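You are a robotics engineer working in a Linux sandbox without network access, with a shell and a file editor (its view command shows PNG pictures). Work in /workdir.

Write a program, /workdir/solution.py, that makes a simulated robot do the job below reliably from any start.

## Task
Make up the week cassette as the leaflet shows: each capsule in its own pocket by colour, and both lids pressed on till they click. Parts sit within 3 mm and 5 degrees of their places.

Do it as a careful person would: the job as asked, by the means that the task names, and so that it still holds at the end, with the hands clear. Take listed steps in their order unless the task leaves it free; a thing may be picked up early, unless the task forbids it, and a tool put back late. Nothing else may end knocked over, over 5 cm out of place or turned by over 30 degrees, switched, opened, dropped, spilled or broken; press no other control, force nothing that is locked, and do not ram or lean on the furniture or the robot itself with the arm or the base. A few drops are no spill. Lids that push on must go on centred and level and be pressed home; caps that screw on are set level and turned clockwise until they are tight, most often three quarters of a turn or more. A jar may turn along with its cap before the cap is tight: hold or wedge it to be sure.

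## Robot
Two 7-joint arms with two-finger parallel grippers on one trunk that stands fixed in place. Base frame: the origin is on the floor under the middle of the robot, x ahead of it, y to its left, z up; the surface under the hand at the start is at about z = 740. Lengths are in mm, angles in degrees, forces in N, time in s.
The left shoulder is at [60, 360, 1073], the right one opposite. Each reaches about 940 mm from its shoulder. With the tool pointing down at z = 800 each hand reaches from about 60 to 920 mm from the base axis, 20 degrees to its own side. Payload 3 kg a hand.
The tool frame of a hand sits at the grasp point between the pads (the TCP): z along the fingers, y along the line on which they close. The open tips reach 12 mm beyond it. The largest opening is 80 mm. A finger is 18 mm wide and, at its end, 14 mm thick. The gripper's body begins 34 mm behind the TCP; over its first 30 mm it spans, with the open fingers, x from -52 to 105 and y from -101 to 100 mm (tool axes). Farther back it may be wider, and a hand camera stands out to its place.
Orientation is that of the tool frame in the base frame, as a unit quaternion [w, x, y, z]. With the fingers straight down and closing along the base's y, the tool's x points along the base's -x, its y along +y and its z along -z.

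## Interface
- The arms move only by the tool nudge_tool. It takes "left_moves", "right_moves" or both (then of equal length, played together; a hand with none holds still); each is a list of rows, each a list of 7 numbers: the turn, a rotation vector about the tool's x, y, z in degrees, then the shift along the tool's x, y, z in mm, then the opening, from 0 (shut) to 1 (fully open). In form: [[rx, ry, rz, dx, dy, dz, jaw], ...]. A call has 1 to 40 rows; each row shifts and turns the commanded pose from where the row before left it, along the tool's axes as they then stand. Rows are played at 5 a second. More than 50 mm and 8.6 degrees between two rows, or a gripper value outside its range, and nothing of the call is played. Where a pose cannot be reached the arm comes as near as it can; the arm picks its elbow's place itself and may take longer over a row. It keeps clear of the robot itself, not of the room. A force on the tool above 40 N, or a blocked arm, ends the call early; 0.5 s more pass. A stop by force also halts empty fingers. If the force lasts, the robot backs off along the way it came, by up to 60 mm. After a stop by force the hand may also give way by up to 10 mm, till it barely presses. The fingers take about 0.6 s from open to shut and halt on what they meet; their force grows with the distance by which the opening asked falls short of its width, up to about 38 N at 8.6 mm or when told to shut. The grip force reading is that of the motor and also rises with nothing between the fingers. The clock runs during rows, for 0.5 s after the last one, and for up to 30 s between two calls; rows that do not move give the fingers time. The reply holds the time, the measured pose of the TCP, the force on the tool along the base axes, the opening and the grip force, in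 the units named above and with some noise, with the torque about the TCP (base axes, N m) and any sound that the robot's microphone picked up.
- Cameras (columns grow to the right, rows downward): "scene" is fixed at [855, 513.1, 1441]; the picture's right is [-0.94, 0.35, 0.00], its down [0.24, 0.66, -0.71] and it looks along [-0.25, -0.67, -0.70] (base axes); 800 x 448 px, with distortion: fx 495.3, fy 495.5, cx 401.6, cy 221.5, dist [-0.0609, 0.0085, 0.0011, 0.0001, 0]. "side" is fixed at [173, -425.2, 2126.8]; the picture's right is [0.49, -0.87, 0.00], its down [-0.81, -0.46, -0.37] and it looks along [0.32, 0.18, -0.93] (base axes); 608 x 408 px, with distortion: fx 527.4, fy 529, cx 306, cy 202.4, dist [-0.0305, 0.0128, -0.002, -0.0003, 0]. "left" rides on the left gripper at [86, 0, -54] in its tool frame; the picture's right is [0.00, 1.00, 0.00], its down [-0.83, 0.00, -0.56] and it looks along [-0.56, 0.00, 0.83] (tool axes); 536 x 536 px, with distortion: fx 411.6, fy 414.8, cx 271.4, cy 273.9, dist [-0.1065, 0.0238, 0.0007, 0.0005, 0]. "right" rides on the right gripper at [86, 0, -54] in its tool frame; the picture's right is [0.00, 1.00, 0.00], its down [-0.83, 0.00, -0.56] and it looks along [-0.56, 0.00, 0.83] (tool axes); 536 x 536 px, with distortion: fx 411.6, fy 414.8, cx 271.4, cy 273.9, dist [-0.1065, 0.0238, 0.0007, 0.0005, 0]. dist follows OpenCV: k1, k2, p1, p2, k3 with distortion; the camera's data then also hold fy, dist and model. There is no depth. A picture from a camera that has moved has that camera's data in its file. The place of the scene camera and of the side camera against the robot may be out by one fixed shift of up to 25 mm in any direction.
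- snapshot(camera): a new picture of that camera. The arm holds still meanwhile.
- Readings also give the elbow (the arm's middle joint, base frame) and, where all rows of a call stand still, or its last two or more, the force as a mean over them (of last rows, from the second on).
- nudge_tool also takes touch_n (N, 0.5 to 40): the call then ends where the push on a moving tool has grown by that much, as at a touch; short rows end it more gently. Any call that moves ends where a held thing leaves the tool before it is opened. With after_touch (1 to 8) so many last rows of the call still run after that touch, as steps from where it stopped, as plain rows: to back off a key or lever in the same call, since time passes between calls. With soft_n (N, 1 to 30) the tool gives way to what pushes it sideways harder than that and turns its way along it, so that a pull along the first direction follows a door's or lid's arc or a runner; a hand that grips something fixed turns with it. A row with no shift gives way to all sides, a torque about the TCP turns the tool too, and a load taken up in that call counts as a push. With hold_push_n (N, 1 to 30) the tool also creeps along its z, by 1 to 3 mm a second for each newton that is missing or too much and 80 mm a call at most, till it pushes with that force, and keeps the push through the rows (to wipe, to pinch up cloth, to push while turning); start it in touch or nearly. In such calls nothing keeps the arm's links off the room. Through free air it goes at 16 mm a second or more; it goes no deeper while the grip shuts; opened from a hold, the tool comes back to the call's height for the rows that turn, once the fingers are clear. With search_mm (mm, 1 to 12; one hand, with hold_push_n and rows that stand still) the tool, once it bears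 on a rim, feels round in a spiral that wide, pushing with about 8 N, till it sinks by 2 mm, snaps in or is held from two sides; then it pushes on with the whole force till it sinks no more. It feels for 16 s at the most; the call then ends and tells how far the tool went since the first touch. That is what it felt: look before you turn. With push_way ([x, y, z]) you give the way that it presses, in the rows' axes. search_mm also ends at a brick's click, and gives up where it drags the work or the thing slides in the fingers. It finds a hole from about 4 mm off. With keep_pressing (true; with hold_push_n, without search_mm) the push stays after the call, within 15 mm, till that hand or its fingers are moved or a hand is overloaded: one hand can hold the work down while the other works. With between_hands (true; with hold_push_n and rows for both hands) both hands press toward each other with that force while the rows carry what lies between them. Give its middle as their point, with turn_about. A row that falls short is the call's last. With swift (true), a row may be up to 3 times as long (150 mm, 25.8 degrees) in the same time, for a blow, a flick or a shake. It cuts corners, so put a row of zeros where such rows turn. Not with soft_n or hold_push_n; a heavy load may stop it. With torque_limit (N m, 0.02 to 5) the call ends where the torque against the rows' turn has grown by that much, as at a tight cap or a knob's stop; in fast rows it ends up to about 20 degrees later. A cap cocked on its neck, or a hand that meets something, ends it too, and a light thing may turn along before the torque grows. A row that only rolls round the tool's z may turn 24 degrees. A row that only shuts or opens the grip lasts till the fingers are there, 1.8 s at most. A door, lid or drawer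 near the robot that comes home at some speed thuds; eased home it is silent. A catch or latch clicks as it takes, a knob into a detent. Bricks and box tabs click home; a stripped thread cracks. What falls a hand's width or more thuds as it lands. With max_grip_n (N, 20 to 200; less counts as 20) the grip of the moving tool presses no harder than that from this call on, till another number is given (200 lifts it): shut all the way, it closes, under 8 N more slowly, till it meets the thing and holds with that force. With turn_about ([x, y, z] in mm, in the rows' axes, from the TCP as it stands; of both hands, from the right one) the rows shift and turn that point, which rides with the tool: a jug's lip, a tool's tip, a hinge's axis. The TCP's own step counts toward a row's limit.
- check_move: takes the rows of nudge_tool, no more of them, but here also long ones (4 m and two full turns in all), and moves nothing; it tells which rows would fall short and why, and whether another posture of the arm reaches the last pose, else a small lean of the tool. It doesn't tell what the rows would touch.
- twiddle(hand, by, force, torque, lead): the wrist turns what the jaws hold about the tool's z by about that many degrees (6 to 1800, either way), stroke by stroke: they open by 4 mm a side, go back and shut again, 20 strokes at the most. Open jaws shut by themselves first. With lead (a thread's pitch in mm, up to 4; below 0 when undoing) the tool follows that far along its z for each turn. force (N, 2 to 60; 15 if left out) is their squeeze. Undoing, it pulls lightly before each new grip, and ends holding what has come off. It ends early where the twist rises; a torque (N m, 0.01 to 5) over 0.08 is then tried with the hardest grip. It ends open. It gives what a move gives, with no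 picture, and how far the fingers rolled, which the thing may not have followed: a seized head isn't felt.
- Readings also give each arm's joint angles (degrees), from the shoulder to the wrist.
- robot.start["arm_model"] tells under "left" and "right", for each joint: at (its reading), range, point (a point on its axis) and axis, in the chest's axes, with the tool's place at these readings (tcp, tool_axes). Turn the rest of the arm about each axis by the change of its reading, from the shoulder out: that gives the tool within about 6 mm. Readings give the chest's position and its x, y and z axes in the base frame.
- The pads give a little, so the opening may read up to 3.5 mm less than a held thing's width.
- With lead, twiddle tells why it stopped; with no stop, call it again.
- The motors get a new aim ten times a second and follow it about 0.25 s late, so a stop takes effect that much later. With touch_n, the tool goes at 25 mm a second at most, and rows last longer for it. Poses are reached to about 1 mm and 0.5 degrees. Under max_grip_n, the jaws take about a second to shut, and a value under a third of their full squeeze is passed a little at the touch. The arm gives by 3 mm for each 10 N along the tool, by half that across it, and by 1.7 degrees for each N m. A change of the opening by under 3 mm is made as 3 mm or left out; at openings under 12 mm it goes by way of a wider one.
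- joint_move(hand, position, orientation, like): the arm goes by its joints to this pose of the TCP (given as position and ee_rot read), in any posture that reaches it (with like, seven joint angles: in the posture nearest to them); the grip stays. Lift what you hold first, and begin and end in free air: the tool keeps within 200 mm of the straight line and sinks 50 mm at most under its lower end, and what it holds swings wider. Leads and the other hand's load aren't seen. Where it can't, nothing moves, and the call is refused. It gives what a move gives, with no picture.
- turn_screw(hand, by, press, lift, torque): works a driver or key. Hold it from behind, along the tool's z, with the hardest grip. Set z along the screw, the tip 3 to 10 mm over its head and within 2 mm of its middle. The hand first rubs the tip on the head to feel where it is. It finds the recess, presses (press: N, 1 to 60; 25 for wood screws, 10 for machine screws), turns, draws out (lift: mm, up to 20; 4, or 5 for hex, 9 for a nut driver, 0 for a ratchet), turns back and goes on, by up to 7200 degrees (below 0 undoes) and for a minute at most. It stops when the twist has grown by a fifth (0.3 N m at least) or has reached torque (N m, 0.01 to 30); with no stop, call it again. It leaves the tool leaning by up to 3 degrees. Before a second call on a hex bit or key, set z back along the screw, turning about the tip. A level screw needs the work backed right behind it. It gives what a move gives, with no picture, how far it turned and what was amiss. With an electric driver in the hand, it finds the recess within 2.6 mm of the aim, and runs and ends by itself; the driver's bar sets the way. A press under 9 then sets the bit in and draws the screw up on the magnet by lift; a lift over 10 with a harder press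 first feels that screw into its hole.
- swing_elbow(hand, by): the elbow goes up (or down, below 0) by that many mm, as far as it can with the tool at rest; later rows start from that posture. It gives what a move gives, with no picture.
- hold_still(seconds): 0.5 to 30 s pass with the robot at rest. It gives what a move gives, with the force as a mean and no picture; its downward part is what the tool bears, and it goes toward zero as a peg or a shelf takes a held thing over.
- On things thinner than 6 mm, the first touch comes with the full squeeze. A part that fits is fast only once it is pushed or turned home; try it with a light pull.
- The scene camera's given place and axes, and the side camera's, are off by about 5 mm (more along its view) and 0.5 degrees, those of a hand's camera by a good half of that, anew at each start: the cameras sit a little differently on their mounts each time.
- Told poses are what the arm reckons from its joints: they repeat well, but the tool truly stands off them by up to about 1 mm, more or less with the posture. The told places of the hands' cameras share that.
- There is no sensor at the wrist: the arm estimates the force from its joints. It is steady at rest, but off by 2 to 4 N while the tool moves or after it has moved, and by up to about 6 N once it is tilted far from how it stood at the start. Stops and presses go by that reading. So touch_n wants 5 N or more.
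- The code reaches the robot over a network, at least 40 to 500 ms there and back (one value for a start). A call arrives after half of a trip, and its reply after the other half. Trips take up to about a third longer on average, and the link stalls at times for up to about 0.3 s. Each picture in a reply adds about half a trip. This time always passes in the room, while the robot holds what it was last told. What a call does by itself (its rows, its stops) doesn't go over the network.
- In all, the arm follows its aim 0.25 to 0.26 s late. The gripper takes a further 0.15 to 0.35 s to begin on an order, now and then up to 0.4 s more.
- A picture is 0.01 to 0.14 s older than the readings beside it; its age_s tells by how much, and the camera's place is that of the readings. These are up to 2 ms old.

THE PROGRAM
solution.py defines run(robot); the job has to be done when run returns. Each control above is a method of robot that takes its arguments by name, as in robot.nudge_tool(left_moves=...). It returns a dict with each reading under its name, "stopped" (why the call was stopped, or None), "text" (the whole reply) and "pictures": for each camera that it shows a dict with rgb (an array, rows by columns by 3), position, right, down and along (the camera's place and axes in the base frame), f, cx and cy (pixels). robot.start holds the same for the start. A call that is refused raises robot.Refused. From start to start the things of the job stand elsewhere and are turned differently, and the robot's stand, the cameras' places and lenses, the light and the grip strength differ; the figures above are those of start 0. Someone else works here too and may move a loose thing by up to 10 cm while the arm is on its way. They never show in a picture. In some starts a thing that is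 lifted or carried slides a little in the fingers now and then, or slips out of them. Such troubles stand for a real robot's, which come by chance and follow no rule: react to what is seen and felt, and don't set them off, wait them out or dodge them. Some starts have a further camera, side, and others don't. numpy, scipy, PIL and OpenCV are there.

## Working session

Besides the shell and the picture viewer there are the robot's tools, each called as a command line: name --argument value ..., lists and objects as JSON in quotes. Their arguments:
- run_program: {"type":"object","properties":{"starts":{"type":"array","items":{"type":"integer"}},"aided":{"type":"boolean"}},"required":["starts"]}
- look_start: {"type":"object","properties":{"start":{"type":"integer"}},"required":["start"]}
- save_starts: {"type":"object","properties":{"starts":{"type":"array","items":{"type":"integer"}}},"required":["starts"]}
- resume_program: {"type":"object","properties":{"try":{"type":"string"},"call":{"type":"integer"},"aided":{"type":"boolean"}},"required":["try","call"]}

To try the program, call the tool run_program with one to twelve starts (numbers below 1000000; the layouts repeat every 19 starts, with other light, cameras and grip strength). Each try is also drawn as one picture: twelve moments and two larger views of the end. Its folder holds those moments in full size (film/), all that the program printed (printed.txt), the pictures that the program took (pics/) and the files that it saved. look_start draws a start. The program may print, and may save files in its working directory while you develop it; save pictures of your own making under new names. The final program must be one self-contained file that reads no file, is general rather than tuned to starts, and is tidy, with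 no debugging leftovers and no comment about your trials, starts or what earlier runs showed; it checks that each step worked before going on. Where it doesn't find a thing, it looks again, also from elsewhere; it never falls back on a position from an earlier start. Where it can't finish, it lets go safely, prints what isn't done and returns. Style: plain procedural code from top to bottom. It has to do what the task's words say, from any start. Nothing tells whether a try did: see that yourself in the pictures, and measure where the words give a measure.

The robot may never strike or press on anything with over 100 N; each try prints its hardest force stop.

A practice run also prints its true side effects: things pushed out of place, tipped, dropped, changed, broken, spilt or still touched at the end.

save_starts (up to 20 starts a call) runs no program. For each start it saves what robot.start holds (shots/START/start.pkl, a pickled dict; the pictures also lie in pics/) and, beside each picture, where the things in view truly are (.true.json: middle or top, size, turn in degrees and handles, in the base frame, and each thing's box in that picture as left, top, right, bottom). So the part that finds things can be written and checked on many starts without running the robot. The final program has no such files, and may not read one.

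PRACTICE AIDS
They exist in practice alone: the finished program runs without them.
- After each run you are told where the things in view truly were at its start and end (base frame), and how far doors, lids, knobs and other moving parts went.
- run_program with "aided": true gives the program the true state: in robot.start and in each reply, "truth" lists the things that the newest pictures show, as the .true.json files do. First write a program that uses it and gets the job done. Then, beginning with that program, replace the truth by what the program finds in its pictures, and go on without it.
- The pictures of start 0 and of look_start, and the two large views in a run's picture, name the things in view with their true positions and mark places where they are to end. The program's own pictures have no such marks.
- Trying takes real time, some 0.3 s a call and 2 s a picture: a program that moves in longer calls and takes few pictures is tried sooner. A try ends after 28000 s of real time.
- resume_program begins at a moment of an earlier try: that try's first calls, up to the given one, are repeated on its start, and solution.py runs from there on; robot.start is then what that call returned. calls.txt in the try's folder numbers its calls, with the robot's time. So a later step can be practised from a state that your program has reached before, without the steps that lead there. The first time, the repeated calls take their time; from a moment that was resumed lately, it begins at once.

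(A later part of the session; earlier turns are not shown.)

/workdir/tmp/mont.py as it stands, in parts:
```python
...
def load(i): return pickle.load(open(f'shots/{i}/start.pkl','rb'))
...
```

View /workdir/tmp/a.png

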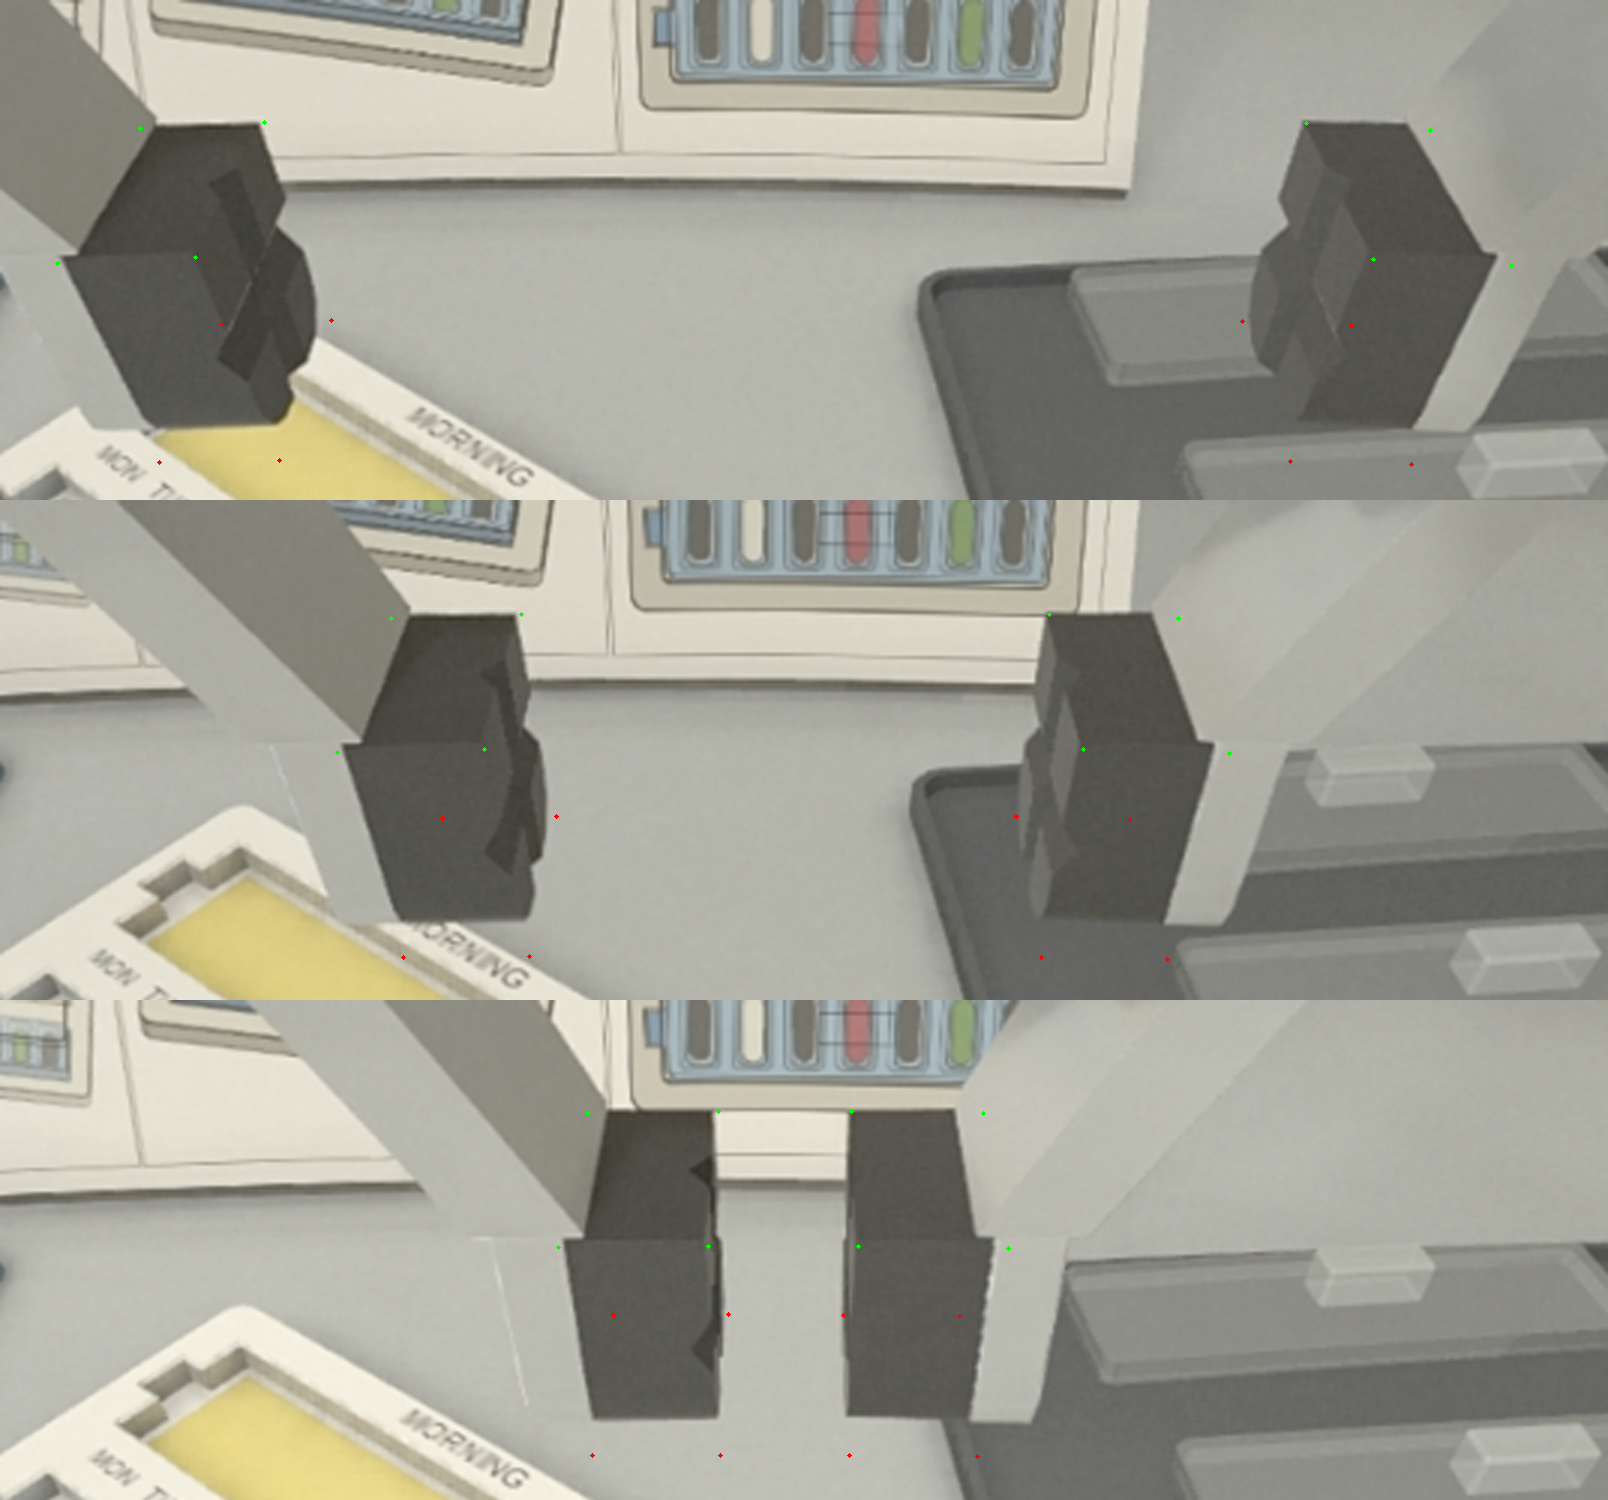

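```bash
cd /workdir; mkdir -p src
cat > src/a_head.py <<'E'
"""Make up the week cassette as the leaflet shows.

Lengths are in mm and angles in degrees.  A pose is a 4 x 4 matrix.  The frame of the cassette, a strip or
a lid lies in the middle of its top face, with x along it (away from the tab) and z up.
"""
import cv2
import numpy as np
from scipy.spatial.transform import Rotation

TABLE = 740.0
UP = np.array([0.0, 0.0, 1.0])
FINGERS_DOWN = np.diag([-1.0, 1.0, -1.0, 1.0])
FINGER_TIP = 12.4

E
cat > src/b_geom.py <<'E'

# ---------------------------------------------------------------- poses

def pose(position=(0, 0, 0), yaw=0.0, lean=(0, 0)):
    """A pose turned by yaw about the vertical and then tipped by a level rotation vector."""
    matrix = np.eye(4)
    turn = Rotation.from_rotvec([lean[0], lean[1], 0], degrees=True) * Rotation.from_euler("z", yaw, degrees=True)
    matrix[:3, :3] = turn.as_matrix()
    matrix[:3, 3] = position
    return matrix


def lean_of(frame):
    axis = np.cross(UP, frame[:3, 2])
    size = np.linalg.norm(axis)
    return axis[:2] / max(size, 1e-9) * np.degrees(np.arctan2(size, frame[2, 2]))


def yaw_of(frame):
    level = pose(lean=-lean_of(frame)) @ frame
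    return np.degrees(np.arctan2(level[1, 0], level[0, 0]))


def wrap(angle, period=360.0):
    return (angle + period / 2) % period - period / 2


def shifted(frame, shift):
    """The frame moved along the base axes."""
    return pose(shift) @ frame


def carry(frame, points):
    return np.asarray(points, float) @ frame[:3, :3].T + frame[:3, 3]


def inverse(frame):
    return np.linalg.inv(frame)


def unit(vectors):
    return vectors / np.maximum(np.linalg.norm(vectors, axis=-1, keepdims=True), 1e-9)


def gap(first, second):
    """Distance and angle between two poses."""
    step = inverse(first) @ second
    return np.linalg.norm(step[:3, 3]), np.degrees(Rotation.from_matrix(step[:3, :3]).magnitude())


def grid(xs, ys, zs):
    return np.stack(np.meshgrid(xs, ys, zs, indexing="ij"), -1).reshape(-1, 3).astype(float)

E
cat > src/c_view.py <<'E'

# ---------------------------------------------------------------- pictures

def camera_pose(picture):
    frame = pose(picture["position"])
    axes = np.column_stack([picture["right"], picture["down"], picture["along"]])
    frame[:3, :3] = Rotation.from_matrix(axes).as_matrix()
    return frame


def make_view(picture, tool, mount, opening):
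    """A hand camera's picture with its pose and the mask of what the fingers leave free."""
    rgb = np.asarray(picture["rgb"])
    view = {"rgb": rgb, "tool": tool, "camera": tool @ mount,
            "log": cv2.GaussianBlur(np.log(rgb.astype(np.float32) + 12), (0, 0), 0.6),
            "lens": np.array([[picture["f"], 0, picture["cx"]], [0, picture.get("fy", picture["f"]), picture["cy"]],
                              [0, 0, 1]], float),
            "dist": np.array(picture.get("dist", np.zeros(5)), float),
            "free": np.pad(np.ones((rgb.shape[0] - 8, rgb.shape[1] - 8), np.uint8), 4)}
    if opening is not None:
        for side in (1, -1):
            inner = opening / 2 - 0.7
            pad = np.vstack([grid((-10, 10), (inner, inner + 16), (-7.5, 9.5)), grid((-4, 4), (inner, inner + 16), 13)])
            shank = np.vstack([grid((-11, 11), (inner + 7, inner + 16), -5), grid((-14, 14), (inner + 20, inner + 45), -32)])
            hide(view, carry(tool, pad * (1, side, 1)))
            hide(view, carry(tool, shank * (1, side, 1)))
    return view


def project(view, points):
    local = carry(inverse(view["camera"]), points)
    depth = np.maximum(local[..., 2], 1.0)
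    x, y = np.clip(local[..., 0] / depth, -3, 3), np.clip(local[..., 1] / depth, -3, 3)
    k1, k2, p1, p2, k3 = view["dist"]
    r2 = x * x + y * y
    scale = 1 + r2 * (k1 + r2 * (k2 + r2 * k3))
    bent = np.stack([x * scale + 2 * p1 * x * y + p2 * (r2 + 2 * x * x),
                     y * scale + p1 * (r2 + 2 * y * y) + 2 * p2 * x * y], -1)
    return bent * np.diag(view["lens"])[:2] + view["lens"][:2, 2]


def rays(view, pixels):
    flat = cv2.undistortPoints(np.asarray(pixels, float).reshape(-1, 1, 2), view["lens"], view["dist"]).reshape(-1, 2)
    return unit(np.column_stack([flat, np.ones(len(flat))]) @ view["camera"][:3, :3].T)


def hide(view, points):
    """Mark the part of the picture that a convex body covers."""
    hull = cv2.convexHull(np.round(project(view, points)).astype(np.int32))
    cv2.fillConvexPoly(view["free"], hull, 0)


def sample(image, pixels, mode=cv2.INTER_LINEAR):
    """Values of an image at a table (rows x columns x 2) of pixel places."""
    return cv2.remap(image, pixels.astype(np.float32), None, mode)


def is_free(view, pixels):
    return sample(view["free"], pixels[None], cv2.INTER_NEAREST)[0] > 0


# ---------------------------------------------------------------- fitting outlines to edges

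def line(start, end, step=4.0):
    """Rows of point and direction along a straight edge."""
    start, end = np.array(start, float), np.array(end, float)
    count = max(1, round(np.linalg.norm(end - start) / step))
    points = start + (np.arange(count)[:, None] + 0.5) / count * (end - start)
    return np.hstack([points, np.tile(unit(end - start), (count, 1))])


def rectangle(x, y, z, half_x, half_y, corner, step=4.0):
    a, b = half_x - corner, half_y - corner
    return np.vstack([line((x - a, y + side * half_y, z), (x + a, y + side * half_y, z), step) for side in (1, -1)]
                     + [line((x + side * half_x, y - b, z), (x + side * half_x, y + b, z), step) for side in (1, -1)])


def find_edges(view, points, tangents, reach):
    """For each outline point: the pixels to the best edge within reach (mm), and how a shift in space alters that."""
    pixels = project(view, points)
    slopes = np.stack([project(view, points + 0.1 * axis) - pixels for axis in np.eye(3)], -1) / 0.1
    along = unit(np.einsum("nij,nj->ni", slopes, tangents))
    across = np.column_stack([along[:, 1], -along[:, 0]])
    slope = np.einsum("ni,nij->nj", across, slopes)
    seen = is_free(view, pixels + 2 * across) & is_free(view, pixels - 2 * across)
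    span = np.clip(reach * np.linalg.norm(slope, axis=1, keepdims=True), 1.5, 30)
    widest = span[seen].max(initial=1.5)
    steps = np.arange(-widest - 1.5, widest + 1.6, 0.5)
    path = pixels[:, None] + steps[None, :, None] * across[:, None]
    profile = sum(sample(view["log"], path + k * along[:, None], cv2.INTER_CUBIC) for k in (-2, -1, 0, 1, 2)) / 5
    strength = np.linalg.norm(profile[:, 4:] - profile[:, :-4], axis=2)
    before, middle, after = strength[:, :-2], strength[:, 1:-1], strength[:, 2:]
    offsets = steps[3:-3] + 0.25 * (before - after) / np.minimum(before - 2 * middle + after, -1e-9)
    peaks = (middle >= before) & (middle >= after) & (middle > 0.08) & (np.abs(offsets) <= span)
    peaks &= sample(view["free"], path[:, 3:-3], cv2.INTER_NEAREST) > 0
    best = np.argmax(peaks * np.sqrt(middle) * np.exp(-np.minimum((offsets / span) ** 2, 9)), axis=1)
    return offsets[np.arange(len(points)), best], slope, seen, seen & peaks.any(axis=1)


def fit_outline(views, outline, start, spread, reaches):
    """Move a pose till its outline lies on the edges in the views.

    outline(eye) gives the edges that are seen from a camera at that place in the thing's frame; spread tells
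    how far the pose may stand from the start along and about its own axes.  Returns the pose, the share of
    the visible outline that lies on an edge, and the share of the outline that is visible.
    """
    frame, moved = start, np.zeros(6)
    stiffness = np.diag(1 / np.square(spread))
    share = shown = 0.0
    for reach in reaches:
        rows, misses, visible, total = [], [], 0, 0
        for view in views:
            edges = outline(carry(inverse(frame), view["camera"][:3, 3]))
            offset, slope, seen, found = find_edges(view, carry(frame, edges[:, :3]), edges[:, 3:] @ frame[:3, :3].T, reach)
            scale = np.linalg.norm(slope[found], axis=1)
            slope = slope[found] @ frame[:3, :3] / scale[:, None]
            rows.append(np.hstack([slope, np.radians(np.cross(edges[found, :3], slope))]))
            misses.append(offset[found] / scale)
            visible, total = visible + seen.sum(), total + len(edges)
        rows, misses = np.vstack(rows), np.concatenate(misses)
        if len(misses) < 8:
            return frame, 0.0, visible / total
        step = np.zeros(6)
        for width in np.geomspace(max(reach, 0.3), max(reach / 6, 0.3), 6):
            weights = 4 / (1 + np.square((misses - rows @ step) / width)) ** 2
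            step = np.linalg.solve(rows.T * weights @ rows + stiffness, rows.T * weights @ misses - stiffness @ moved)
        change = pose(step[:3])
        change[:3, :3] = Rotation.from_rotvec(step[3:], degrees=True).as_matrix()
        frame, moved = frame @ change, moved + step
        share, shown = np.sum(np.abs(misses - rows @ step) < 0.7) / visible, visible / total
    return frame, share, shown

E
cat > tmp/build.py <<'E'
import sys,glob
debug='debug' in sys.argv
out=[a for a in sys.argv[1:] if a.endswith('.py')]
txt=''.join(open(f).read() for f in sorted(glob.glob('/workdir/src/*.py')))
if not debug: txt=''.join(l for l in txt.splitlines(True) if not l.rstrip().endswith('#DBG'))
while '\n\n\n\n' in txt: txt=txt.replace('\n\n\n\n','\n\n\n')
open(out[0] if out else '/workdir/solution.py','w').write(txt.rstrip()+'\n')
E
cat > tmp/lib.py <<'E'
import glob,pickle,json,os,sys,time
for _f in sorted(glob.glob('/workdir/src/*.py')): exec(compile(open(_f).read(),_f,'exec'))
np.set_printoptions(suppress=True,precision=2,linewidth=170)
def save(n,im): cv2.imwrite(n,np.ascontiguousarray(im[:,:,::-1]))
def told_tool(r,h):
    q=r[h+'_ee_rot']; T=pose(r[h+'_position']); T[:3,:3]=Rotation.from_quat([*q[1:],q[0]]).as_matrix(); return T
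def loadlog(n):
    return pickle.load(open(f'/workdir/runs/00{5 if n<10 else 6}_start{n}/log.pkl','rb'))
RUNS=[n for n in range(19) if n!=14]
def meanpose(Ts):
    T=pose(np.mean([t[:3,3] for t in Ts],0)); T[:3,:3]=Rotation.from_matrix([t[:3,:3] for t in Ts]).mean().as_matrix(); return T
def loadpic(f):
    p=json.load(open(f[:-4]+'.json')); p={k:(np.array(v) if isinstance(v,list) else v) for k,v in p.items()}; p['rgb']=cv2.imread(f)[:,:,::-1].copy(); return p
def overlay(view,items,sc=2,gamma=.7,mask=True):
    im=(255*(view['rgb']/255.)**gamma).astype(np.uint8)
    if mask: im[view['free']==0,2]=200
    im=cv2.resize(im,None,fx=sc,fy=sc,interpolation=cv2.INTER_CUBIC)
    for P,col in items:
        for uv in project(view,P): cv2.circle(im,tuple(int(round(v*16)) for v in (uv+.5)*sc-.5),16,col,-1,cv2.LINE_AA,4)
    return im[::-1,::-1]
def opts(view,outline,T): return carry(T,outline(carry(inverse(T),view['camera'][:3,3]))[:,:3])
E
cat > tmp/f4.py <<'E'
exec(open('/workdir/tmp/lib.py').read())
from scipy.optimize import least_squares
L=pickle.load(open('runs/003_start0/log.pkl','rb')); d0=np.load('tmp/d0.npy')
told=meanpose([inverse(told_tool(e['r'],'right'))@camera_pose(e['pic']) for e in L[:24]])
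D=pose(d0[:3]); D[:3,:3]=Rotation.from_rotvec(d0[3:],degrees=True).as_matrix(); mount=told@D
print(told[:3,3],mount[:3,3])
def model(q,w):
    zb,t2,t,t3,zt,xi,yi,yj,xf=q
    E=[]
    for s in (1,-1):
        h=w/2
        def ln(a,b,n):
            a=np.array(a,float)*(1,s,1);b=np.array(b,float)*(1,s,1); return np.hstack([a+(np.arange(n)[:,None]+.5)/n*(b-a),np.tile(unit(b-a),(n,1))])
        E+=[ln((-9,h+1,zb),(-9,h+7,zb),5),ln((-7,h+t2,zb),(7,h+t2,zb),8),ln((9,h+t,-5),(9,h+t3,7),8),ln((9,h+1.5,zt),(9,h+8,zt),5),ln((-8,h+yi,zb),(-4,h+yi,zb),3)]
    return np.vstack(E)
q=np.array([-6.3,8.3,9.3,9.3,8.3,0,0,0,0])
V=[(make_view(L[i]['pic'],np.eye(4),mount,None),L[i]['r']['right_width']) for i in (24,25,26,27,28)]
for reach in (1.5,1,.6,.6):
    obs=[]
    for v,w in V:
        M=model(q,w); off,sl,seen,found=find_edges(v,M[:,:3],M[:,3:],reach); obs.append((M[:,:3],off,sl,found))
    def f(q): return np.concatenate([(((model(q,w)[:,:3]-o[0])*o[2]).sum(1)-o[1])[o[3]] for (v,w),o in zip(V,obs)]+[q[[5,7,8]]])
    s=least_squares(f,q,loss='soft_l1',f_scale=.4); q=s.x; print(q,np.median(abs(s.fun)))
for (v,w),o in zip(V,obs): print(w,np.where(o[3],o[1],np.nan).round(1))
save('tmp/a.png',np.vstack([overlay(make_view(L[i]['pic'],np.eye(4),mount,w),[(model(q,w)[:,:3],(255,0,0))],2.5,.6)[:420] for i,w in ((24,80),(26,40),(28,10))]))
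E
python3 tmp/f4.py
```

```text
[ 86.36   0.18 -54.85] [ 83.4   -0.85 -53.  ]
[-6.1   8.35  9.26  9.28  8.55  0.   -0.19  0.    0.  ] 0.7757748829002762
[-6.1   8.35  9.26  9.28  8.55  0.   -0.21  0.    0.  ] 0.8028529499733725
[-6.11  8.35  9.26  9.28  8.54  0.   -0.18  0.    0.  ] 0.808244132179188
[-6.11  8.35  9.26  9.28  8.54  0.   -0.17  0.    0.  ] 0.7984807903368989
80.0 [ 0.6  0.5  0.3  0.1  0.1 -1.6 -1.6 -1.8 -1.9 -1.9 -1.8 -2.1 -1.9 -1.2 -1.2 -1.1 -1.1 -1.  -1.  -0.9 -0.8  0.2  0.2  0.3  0.4  0.5 -0.  -2.1  nan -0.1 -0.1  0.2  0.4
  0.5 -0.   0.   0.1 -0.1 -0.1  0.1  0.   0.1 -1.5 -1.6 -1.5 -1.6 -1.4 -1.4 -1.5 -1.3  1.  -1.6 -1.  -0.7 -0.1 -0.3  0.1  0.1]
60.0 [ 0.6  0.3  0.2  0.1  0.1 -1.2 -1.3 -1.4 -1.5 -1.3 -1.6 -1.7 -1.6 -1.3 -1.3 -1.2 -1.1 -1.  -1.1 -0.9 -0.9  0.   0.3  0.2  0.3  0.4 -0.5  2.2 -1.9 -0.2 -0.   0.2  0.3
  0.5 -0.5 -0.5 -0.3 -0.5 -0.5 -0.6 -0.5 -0.4 -1.4 -1.5 -1.5 -1.4 -1.4 -1.2 -1.1 -1.2  1.1  0.9  0.3  0.2 -0.2 -0.7  0.1  0. ]
40.0 [ 0.5  0.4  0.4  0.3  0.  -0.9 -0.9 -1.  -1.  -0.8 -1.  -1.2 -1.1 -1.3 -1.3 -1.3 -1.2 -1.2 -1.2 -1.2 -1.2  0.   0.1  0.5  0.5  0.5 -1.1  0.3  2.1 -0.1 -0.3 -0.1  0.3
  0.5 -1.3 -1.2 -1.1 -1.  -1.  -1.1 -1.1 -1.1 -1.2 -1.3 -1.4 -1.3 -1.1 -1.1 -1.2 -1.2  0.6  0.4  0.2  0.2  0.1 -0.9  nan  0. ]
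20.0 [ 0.6  0.4  0.4  0.3 -0.  -0.5 -0.5 -0.5 -0.5 -0.4 -0.5 -0.4 -0.5 -1.5 -1.5 -1.4 -1.5 -1.3 -1.2 -1.3 -1.3 -0.   0.1  0.1  0.1  0.1 -2.  -1.2 -0.1 -0.3 -0.2 -0.   0.3
  0.5 -1.7 -1.7 -1.6 -1.6 -1.6 -1.6 -1.6 -1.6 -1.  -1.1 -1.  -1.1 -1.1 -0.8 -0.7 -0.9  0.8  0.8  0.9  0.8  0.2 -0.3 -0.7 -1. ]
10.0 [ 0.   0.  -0.  -0.1 -0.1 -0.1 -0.1 -0.1 -0.1 -0.1 -0.1 -0.1 -0.1 -1.6 -1.5 -1.4 -1.4 -1.4 -1.4 -1.4 -1.2  0.1  0.   0.1  0.1  0.2 -2.1 -1.7 -1.3 -0.1 -0.1 -0.   0.2
  0.3 -1.9 -2.  -1.9 -2.  -2.  -2.  -2.  -2.  -1.  -1.1 -1.  -0.9 -0.9 -0.9 -0.8 -0.9  0.7  0.5  0.3  0.1  0.1  0.1 -0.1 -0.5]
```

View /workdir/tmp/a.png

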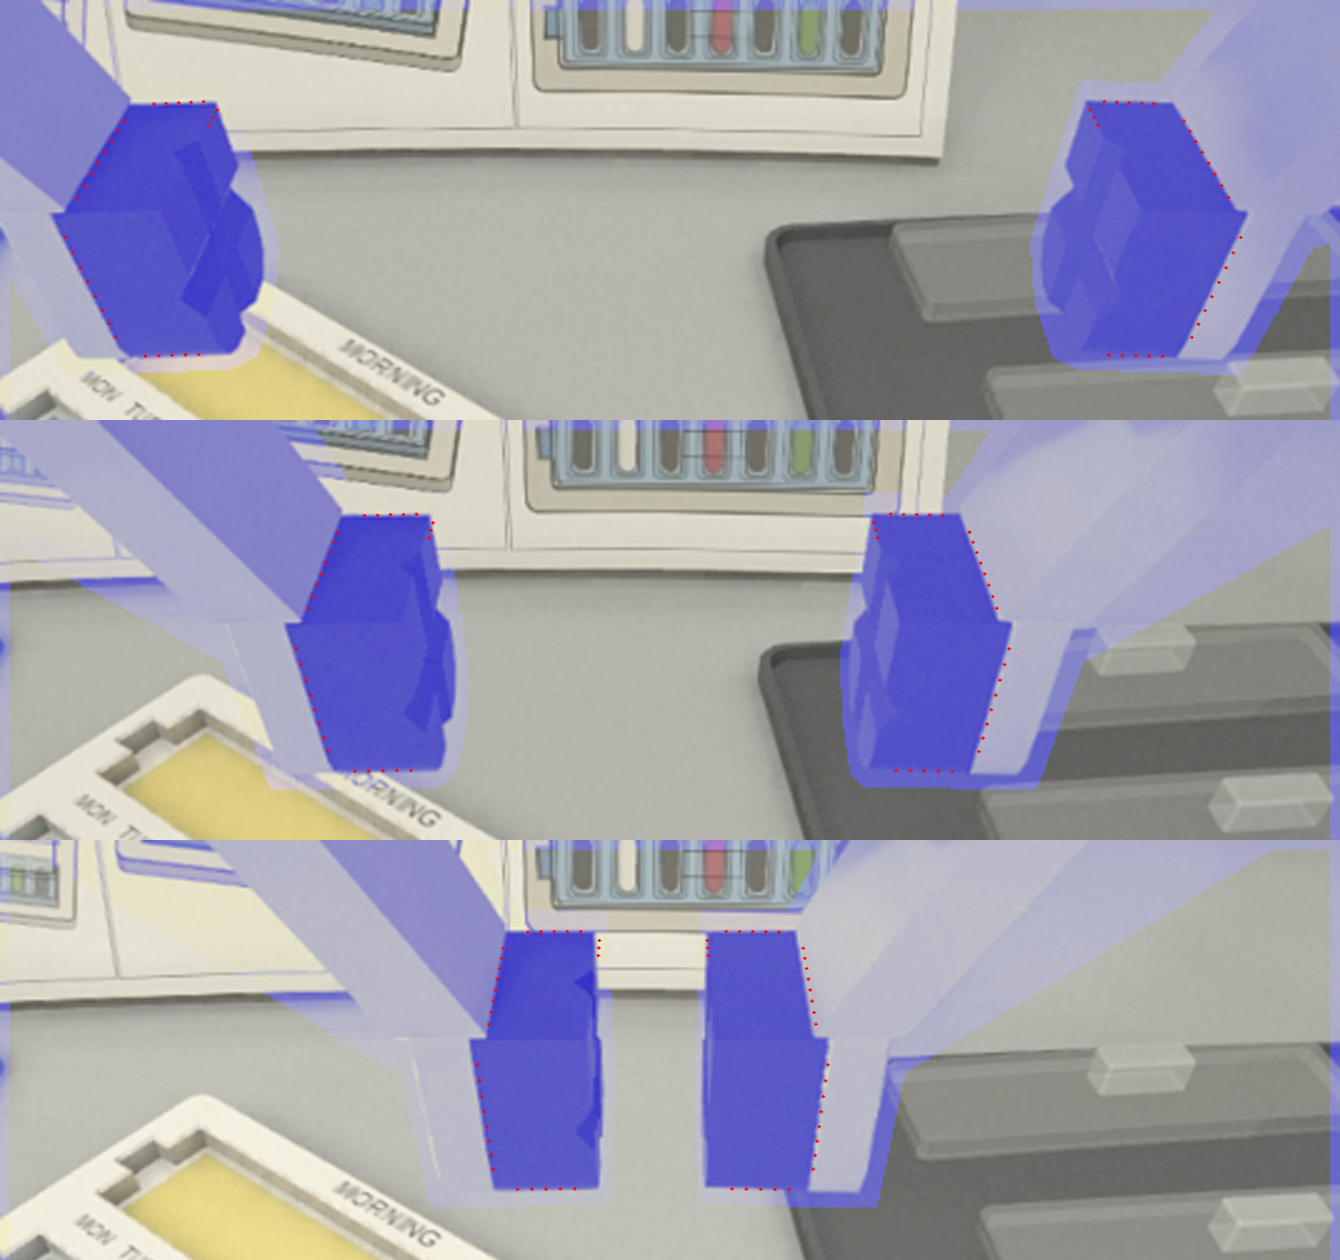

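```bash
cd /workdir; cat > src/d_models.py <<'E'

# ---------------------------------------------------------------- outlines of the things

def pad_outline(opening):
    edges = []
    for side in (1, -1):
        flip = np.array([1, side, 1])
        y = opening / 2
        edges += [line(flip * (-9, y + 1, -6.1), flip * (-9, y + 7, -6.1), 1.0),
                  line(flip * (9, y + 9.3, -5), flip * (9, y + 9.3, 7), 1.0),
                  line(flip * (9, y + 1.5, 8.55), flip * (9, y + 8, 8.55), 1.0)]
    return np.vstack(edges)


def cassette_outline(eye):
    edges = [rectangle(0, 0, 0, 96, 62, 8)]
    for y in (30, -30):
        edges += [line((-78, y + side * 19.5, 0), (78, y + side * 19.5, 0)) for side in (1, -1)]
        edges += [line((-80.3, y + side * 9, 0), (-80.3, y + side * 18, 0)) for side in (1, -1)]
        edges += [line((80.3, y - 18, 0), (80.3, y + 18, 0))]
    return np.vstack(edges)


def find_mount(pictures, told, opening):
    """The true place of a hand camera on its gripper, from where its pictures show the dark finger pads."""
    views = [make_view(picture, np.eye(4), told, None) for picture in pictures]
    edges = pad_outline(opening)
    light = np.mean([view["log"].mean(axis=2) for view in views], axis=0)
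    pixels = project(views[0], edges[:, :3])
    along = unit(project(views[0], edges[:, :3] + 0.1 * edges[:, 3:]) - pixels)
    outward = np.column_stack([along[:, 1], -along[:, 0]])
    middles = project(views[0], np.sign(edges[:, 1:2]) * (0, opening / 2 + 4, 0))
    outward *= np.sign(np.sum(outward * (pixels - middles), axis=1, keepdims=True))
    shifts = grid(*[np.arange(-9, 9.1, 0.75)] * 3)
    places = project(views[0], edges[None, :, :3] + shifts[:, None])
    contrast = np.clip(sample(light, places + 2.5 * outward) - sample(light, places - 2.5 * outward), -0.5, 0.5)
    shift = shifts[np.argmax(contrast.mean(axis=1))]
    lens = pose(told[:3, 3])
    edges[:, :3] -= told[:3, 3]
    found, share, _ = fit_outline(views, lambda eye: edges, shifted(lens, shift), [3] * 3 + [0.1] * 3, (1.0, 0.6, 0.5))
    return lens @ inverse(found) @ told, share
E
cat > tmp/f5.py <<'E'
exec(open('/workdir/tmp/lib.py').read())
from scipy.optimize import least_squares
def T6(x):
    T=pose(x[:3]); T[:3,:3]=Rotation.from_rotvec(x[3:],degrees=True).as_matrix(); return T
def X6(T): return np.r_[T[:3,3],Rotation.from_matrix(T[:3,:3]).as_rotvec(degrees=True)]
out={}
for n in RUNS:
    G=loadlog(n)['log']
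    for h in ('left','right'):
        L=[e for e in G if e['hand']==h]
        told=meanpose([inverse(told_tool(e['r'],h))@camera_pose(e['pic']) for e in L])
        S=[e for e in L if e['tag']=='survey']
        t0=time.time(); mount,share=find_mount([e['pic'] for e in S],told,S[0]['r'][h+'_width']); dt=time.time()-t0
        alt=[find_mount([e['pic']],told,e['r'][h+'_width'])[0] for e in L if e['tag']=='finger']
        out[n,h]=(told,mount)
        print(n,h[0],X6(inverse(told)@mount),round(share,2),'alt',*[(mount@inverse(a))[:3,3] for a in alt],end=' ' if h=='right' else '\n')
    c=[t for t in G[-1]['truth'] if 'cassette' in t['name']][0]; C=pose([*c['centre'][:2],754],c['yaw'])
    V=[e for e in L if e['tag']=='cassette']+[S[2]]
    tools=[camera_pose(e['pic'])@inverse(told) for e in V]
    views=[make_view(e['pic'],t,mount,80) for e,t in zip(V,tools)]
    C,sh,_=fit_outline(views,cassette_outline,C,[5,5,1,.1,.1,3],(4,2,1))
    M=cassette_outline(None); x=np.zeros(10+3*len(V))
    def st(x): return C@T6(np.r_[x[6:9],0,0,x[9]]),[pose(x[10+3*k:13+3*k])@t@T6(x[:6])@mount for k,t in enumerate(tools)]
    for reach in (1.5,1,1):
        c_,cams=st(x); obs=[]
        for v,cm in zip(views,cams):
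            v['camera']=cm; P=carry(c_,M[:,:3]); off,sl,seen,f=find_edges(v,P,M[:,3:]@c_[:3,:3].T,reach)
            obs.append((carry(inverse(cm),P[f]),off[f],sl[f]@cm[:3,:3],f))
        def fn(x):
            c_,cams=st(x)
            return np.concatenate([((carry(inverse(cm)@c_,M[o[3],:3])-o[0])*o[2]).sum(1)-o[1] for cm,o in zip(cams,obs)]+[x[10:]*3,x[:3]*5])
        s=least_squares(fn,x,loss='soft_l1',f_scale=.5); x=s.x
    print('| BA',x[:6],'z',round(st(x)[0][2,3],1),round(sh,2))
pickle.dump(out,open('tmp/mounts.pkl','wb'))
E
python3 tmp/f5.py
```

```text
0 l [2.24 2.94 2.98 0.   0.02 0.04] 1.0 alt [ 0.02 -0.   -0.01] [ 0.18  0.03 -0.11]
0 r [-1.11  0.62  3.35  0.01  0.03  0.06] 1.0 alt [-0.01  0.04 -0.06] [ 0.12  0.02 -0.05] | BA [-0.16  0.13 -0.01 -0.12  0.33  0.11] z 754.1 0.81
1 l [-2.72  0.06 -0.97 -0.    0.04  0.12] 1.0 alt [-0.02 -0.12  0.01] [-0.03 -0.17  0.02]
1 r [ 2.49 -1.93 -1.42  0.01  0.02  0.05] 0.98 alt [ 0.12 -0.02 -0.01] [ 0.27 -0.03 -0.15] | BA [-0.63  0.28 -0.01 -0.01 -0.03 -0.01] z 754.3 0.8
2 l [-2.3  -2.03  0.44  0.   -0.08 -0.19] 1.0 alt [ 0.02  0.02 -0.01] [ 0.1   0.07 -0.04]
2 r [ 0.71 -0.82 -3.7   0.    0.03  0.09] 1.0 alt [ 0.06 -0.01 -0.17] [ 0.02 -0.03 -0.09] | BA [-0.07  0.24  0.01  0.04  0.01 -0.2 ] z 754.1 0.88
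3 l [ 3.8   1.13  3.56  0.   -0.05 -0.14] 1.0 alt [ 0.06  0.09 -0.02] [ 0.47  0.19 -0.25]
3 r [-2.2   2.7   1.98  0.    0.05  0.11] 1.0 alt [ 0.11  0.02 -0.04] [ 0.27 -0.01 -0.14] | BA [ 0.07  0.14  0.01 -0.    0.37 -0.22] z 754.2 0.76
4 l [-1.67  2.53 -2.67 -0.    0.03  0.08] 1.0 alt [ 0.06 -0.07 -0.07] [ 0.15 -0.08 -0.13]
4 r [ 0.42 -0.92  0.21  0.01 -0.06 -0.12] 1.0 alt [ 0.08  0.01 -0.06] [ 0.3   0.01 -0.17] | BA [-0.07  0.35 -0.01  0.07 -0.06 -0.04] z 753.4 0.92
5 l [-2.86  1.13 -0.18  0.    0.03  0.06] 1.0 alt [ 0.12 -0.08 -0.06] [ 0.09 -0.09 -0.04]
5 r [ 2.16 -2.74 -1.7   0.    0.08  0.17] 1.0 alt [ 0.11  0.   -0.01] [-0.01 -0.02  0.05] | BA [-0.8   0.05 -0.01  0.03  0.22 -0.12] z 754.6 0.95
6 l [ 3.25  0.32  3.08  0.   -0.08 -0.18] 1.0 alt [-0.05  0.12  0.01] [ 0.22  0.22 -0.12]
6 r [ 2.88 -2.43 -1.13  0.    0.07  0.13] 0.98 alt [-0.05  0.07  0.06] [-0.02  0.08  0.  ] | BA [-0.07  0.03  0.02 -0.14  0.06 -0.02] z 754.5 0.89
7 l [-2.72  3.13 -3.12 -0.   -0.05 -0.15] 1.0 alt [ 0.03  0.05 -0.01] [ 0.17  0.11 -0.11]
7 r [-1.88 -0.42  1.54 -0.01 -0.07 -0.15] 0.99 alt [-0.1  -0.02  0.03] [-0.26 -0.02  0.22] | BA [-0.08 -0.04  0.01  0.02 -0.44  0.08] z 755.5 0.61
8 l [ 0.39 -0.42 -0.38  0.   -0.03 -0.09] 1.0 alt [ 0.03  0.09 -0.02] [ 0.14  0.18 -0.11]
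8 r [-2.27  1.05  0.98  0.01 -0.02 -0.06] 1.0 alt [ 0.02 -0.   -0.02] [ 0.16 -0.01 -0.1 ] | BA [-0.05  0.54  0.    0.06  0.06  0.07] z 754.2 0.96
9 l [ 2.9  -1.66  1.92  0.01  0.    0.  ] 1.0 alt [ 0.05  0.06 -0.03] [ 0.31  0.11 -0.18]
9 r [ 1.34 -0.88  3.29  0.02 -0.01 -0.03] 1.0 alt [0.01 0.07 0.03] [ 0.1   0.11 -0.04] | BA [-0.12 -0.06  0.   -0.22  0.38  0.09] z 754.7 0.74
10 l [ 2.35  2.34 -9.88 -0.01 -0.01 -0.02] 1.0 alt [-0.01  0.01  0.02] [-0.12  0.01  0.07]
10 r [-0.03  1.23 -0.07 -0.01  0.01  0.02] 1.0 alt [-0.08  0.01  0.07] [-0.2  -0.01  0.16] | BA [-0.06  0.46  0.    0.   -0.23 -0.1 ] z 754.3 0.82
11 l [-3.44  0.06  3.21  0.01 -0.    0.  ] 1.0 alt [ 0.1  -0.09 -0.06] [ 0.44 -0.14 -0.28]
11 r [-1.63 -1.87 -7.1  -0.   -0.03 -0.05] 1.0 alt [ 0.08 -0.06 -0.04] [ 0.17 -0.08 -0.12] | BA [-0.14 -0.12 -0.   -0.09 -0.33  0.27] z 754.6 0.72
12 l [ 2.99  3.28  2.25 -0.01 -0.01 -0.02] 1.0 alt [-0.02 -0.05 -0.01] [-0.11 -0.06  0.05]
12 r [ 1.8  -3.6   4.79  0.02  0.08  0.17] 0.99 alt [ 0.05 -0.01 -0.02] [ 0.28 -0.04 -0.13] | BA [ 0.07  0.56  0.   -0.06 -0.03  0.32] z 754.4 0.76
13 l [-0.15  0.51  0.63 -0.   -0.02 -0.07] 0.99 alt [-0.08  0.02  0.04] [-0.17  0.04  0.12]
13 r [-0.04 -0.55 -4.41  0.01 -0.07 -0.16] 1.0 alt [-0.    0.01 -0.  ] [ 0.13  0.01 -0.11] | BA [-0.17  0.12  0.01  0.06  0.1  -0.21] z 754.0 0.96
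15 l [ 2.16 -0.19 -1.03 -0.    0.03  0.08] 1.0 alt [-0.08 -0.07  0.04] [ 0.02 -0.1  -0.02]
15 r [ 3.02  2.28  1.39 -0.01 -0.   -0.02] 0.99 alt [-0.05  0.04 -0.  ] [-0.03  0.06 -0.  ] | BA [-0.06 -0.04  0.01  0.01 -0.42 -0.23] z 754.3 0.75
16 l [ 1.12 -1.05  2.83  0.01  0.01  0.02] 1.0 alt [ 0.21  0.02 -0.12] [ 0.3   0.03 -0.19]
16 r [-1.44  0.24 -7.3  -0.01 -0.   -0.01] 1.0 alt [ 0.21 -0.03 -0.07] [-0.07 -0.03  0.07] | BA [-0.42  0.07  0.01  0.09 -0.19 -0.06] z 755.2 0.75
17 l [-1.12  0.25  1.56  0.   -0.04 -0.09] 1.0 alt [ 0.03 -0.1  -0.01] [ 0.24 -0.11 -0.15]
17 r [0.57 0.61 0.73 0.   0.05 0.11] 1.0 alt [ 0.04  0.02 -0.02] [ 0.1  -0.01 -0.05] | BA [-0.26  0.53 -0.01 -0.04  0.08  0.08] z 753.9 0.91
18 l [ 0.62 -0.86 -0.83  0.    0.04  0.08] 1.0 alt [-0.05  0.03  0.03] [-0.    0.07 -0.01]
18 r [ 1.5   1.39 -1.53  0.    0.03  0.05] 1.0 alt [-0.06  0.06  0.07] [-0.16  0.06  0.13] | BA [-0.35 -0.02  0.   -0.11  0.24 -0.46] z 755.3 0.88
```

```bash
cd /workdir; cat > tmp/v1.py <<'E'
exec(open('/workdir/tmp/lib.py').read())
L=pickle.load(open('runs/004_start0/log.pkl','rb'))
g=lambda i:(255*(L[i]['pic']['rgb'][::-1,::-1]/255.)**.8).astype(np.uint8)
save('tmp/a.png',np.vstack([np.hstack([g(i) for i in r]) for r in ((0,2,13),(22,24,26))]))
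E
python3 tmp/v1.py
```

```text
(no output)
```

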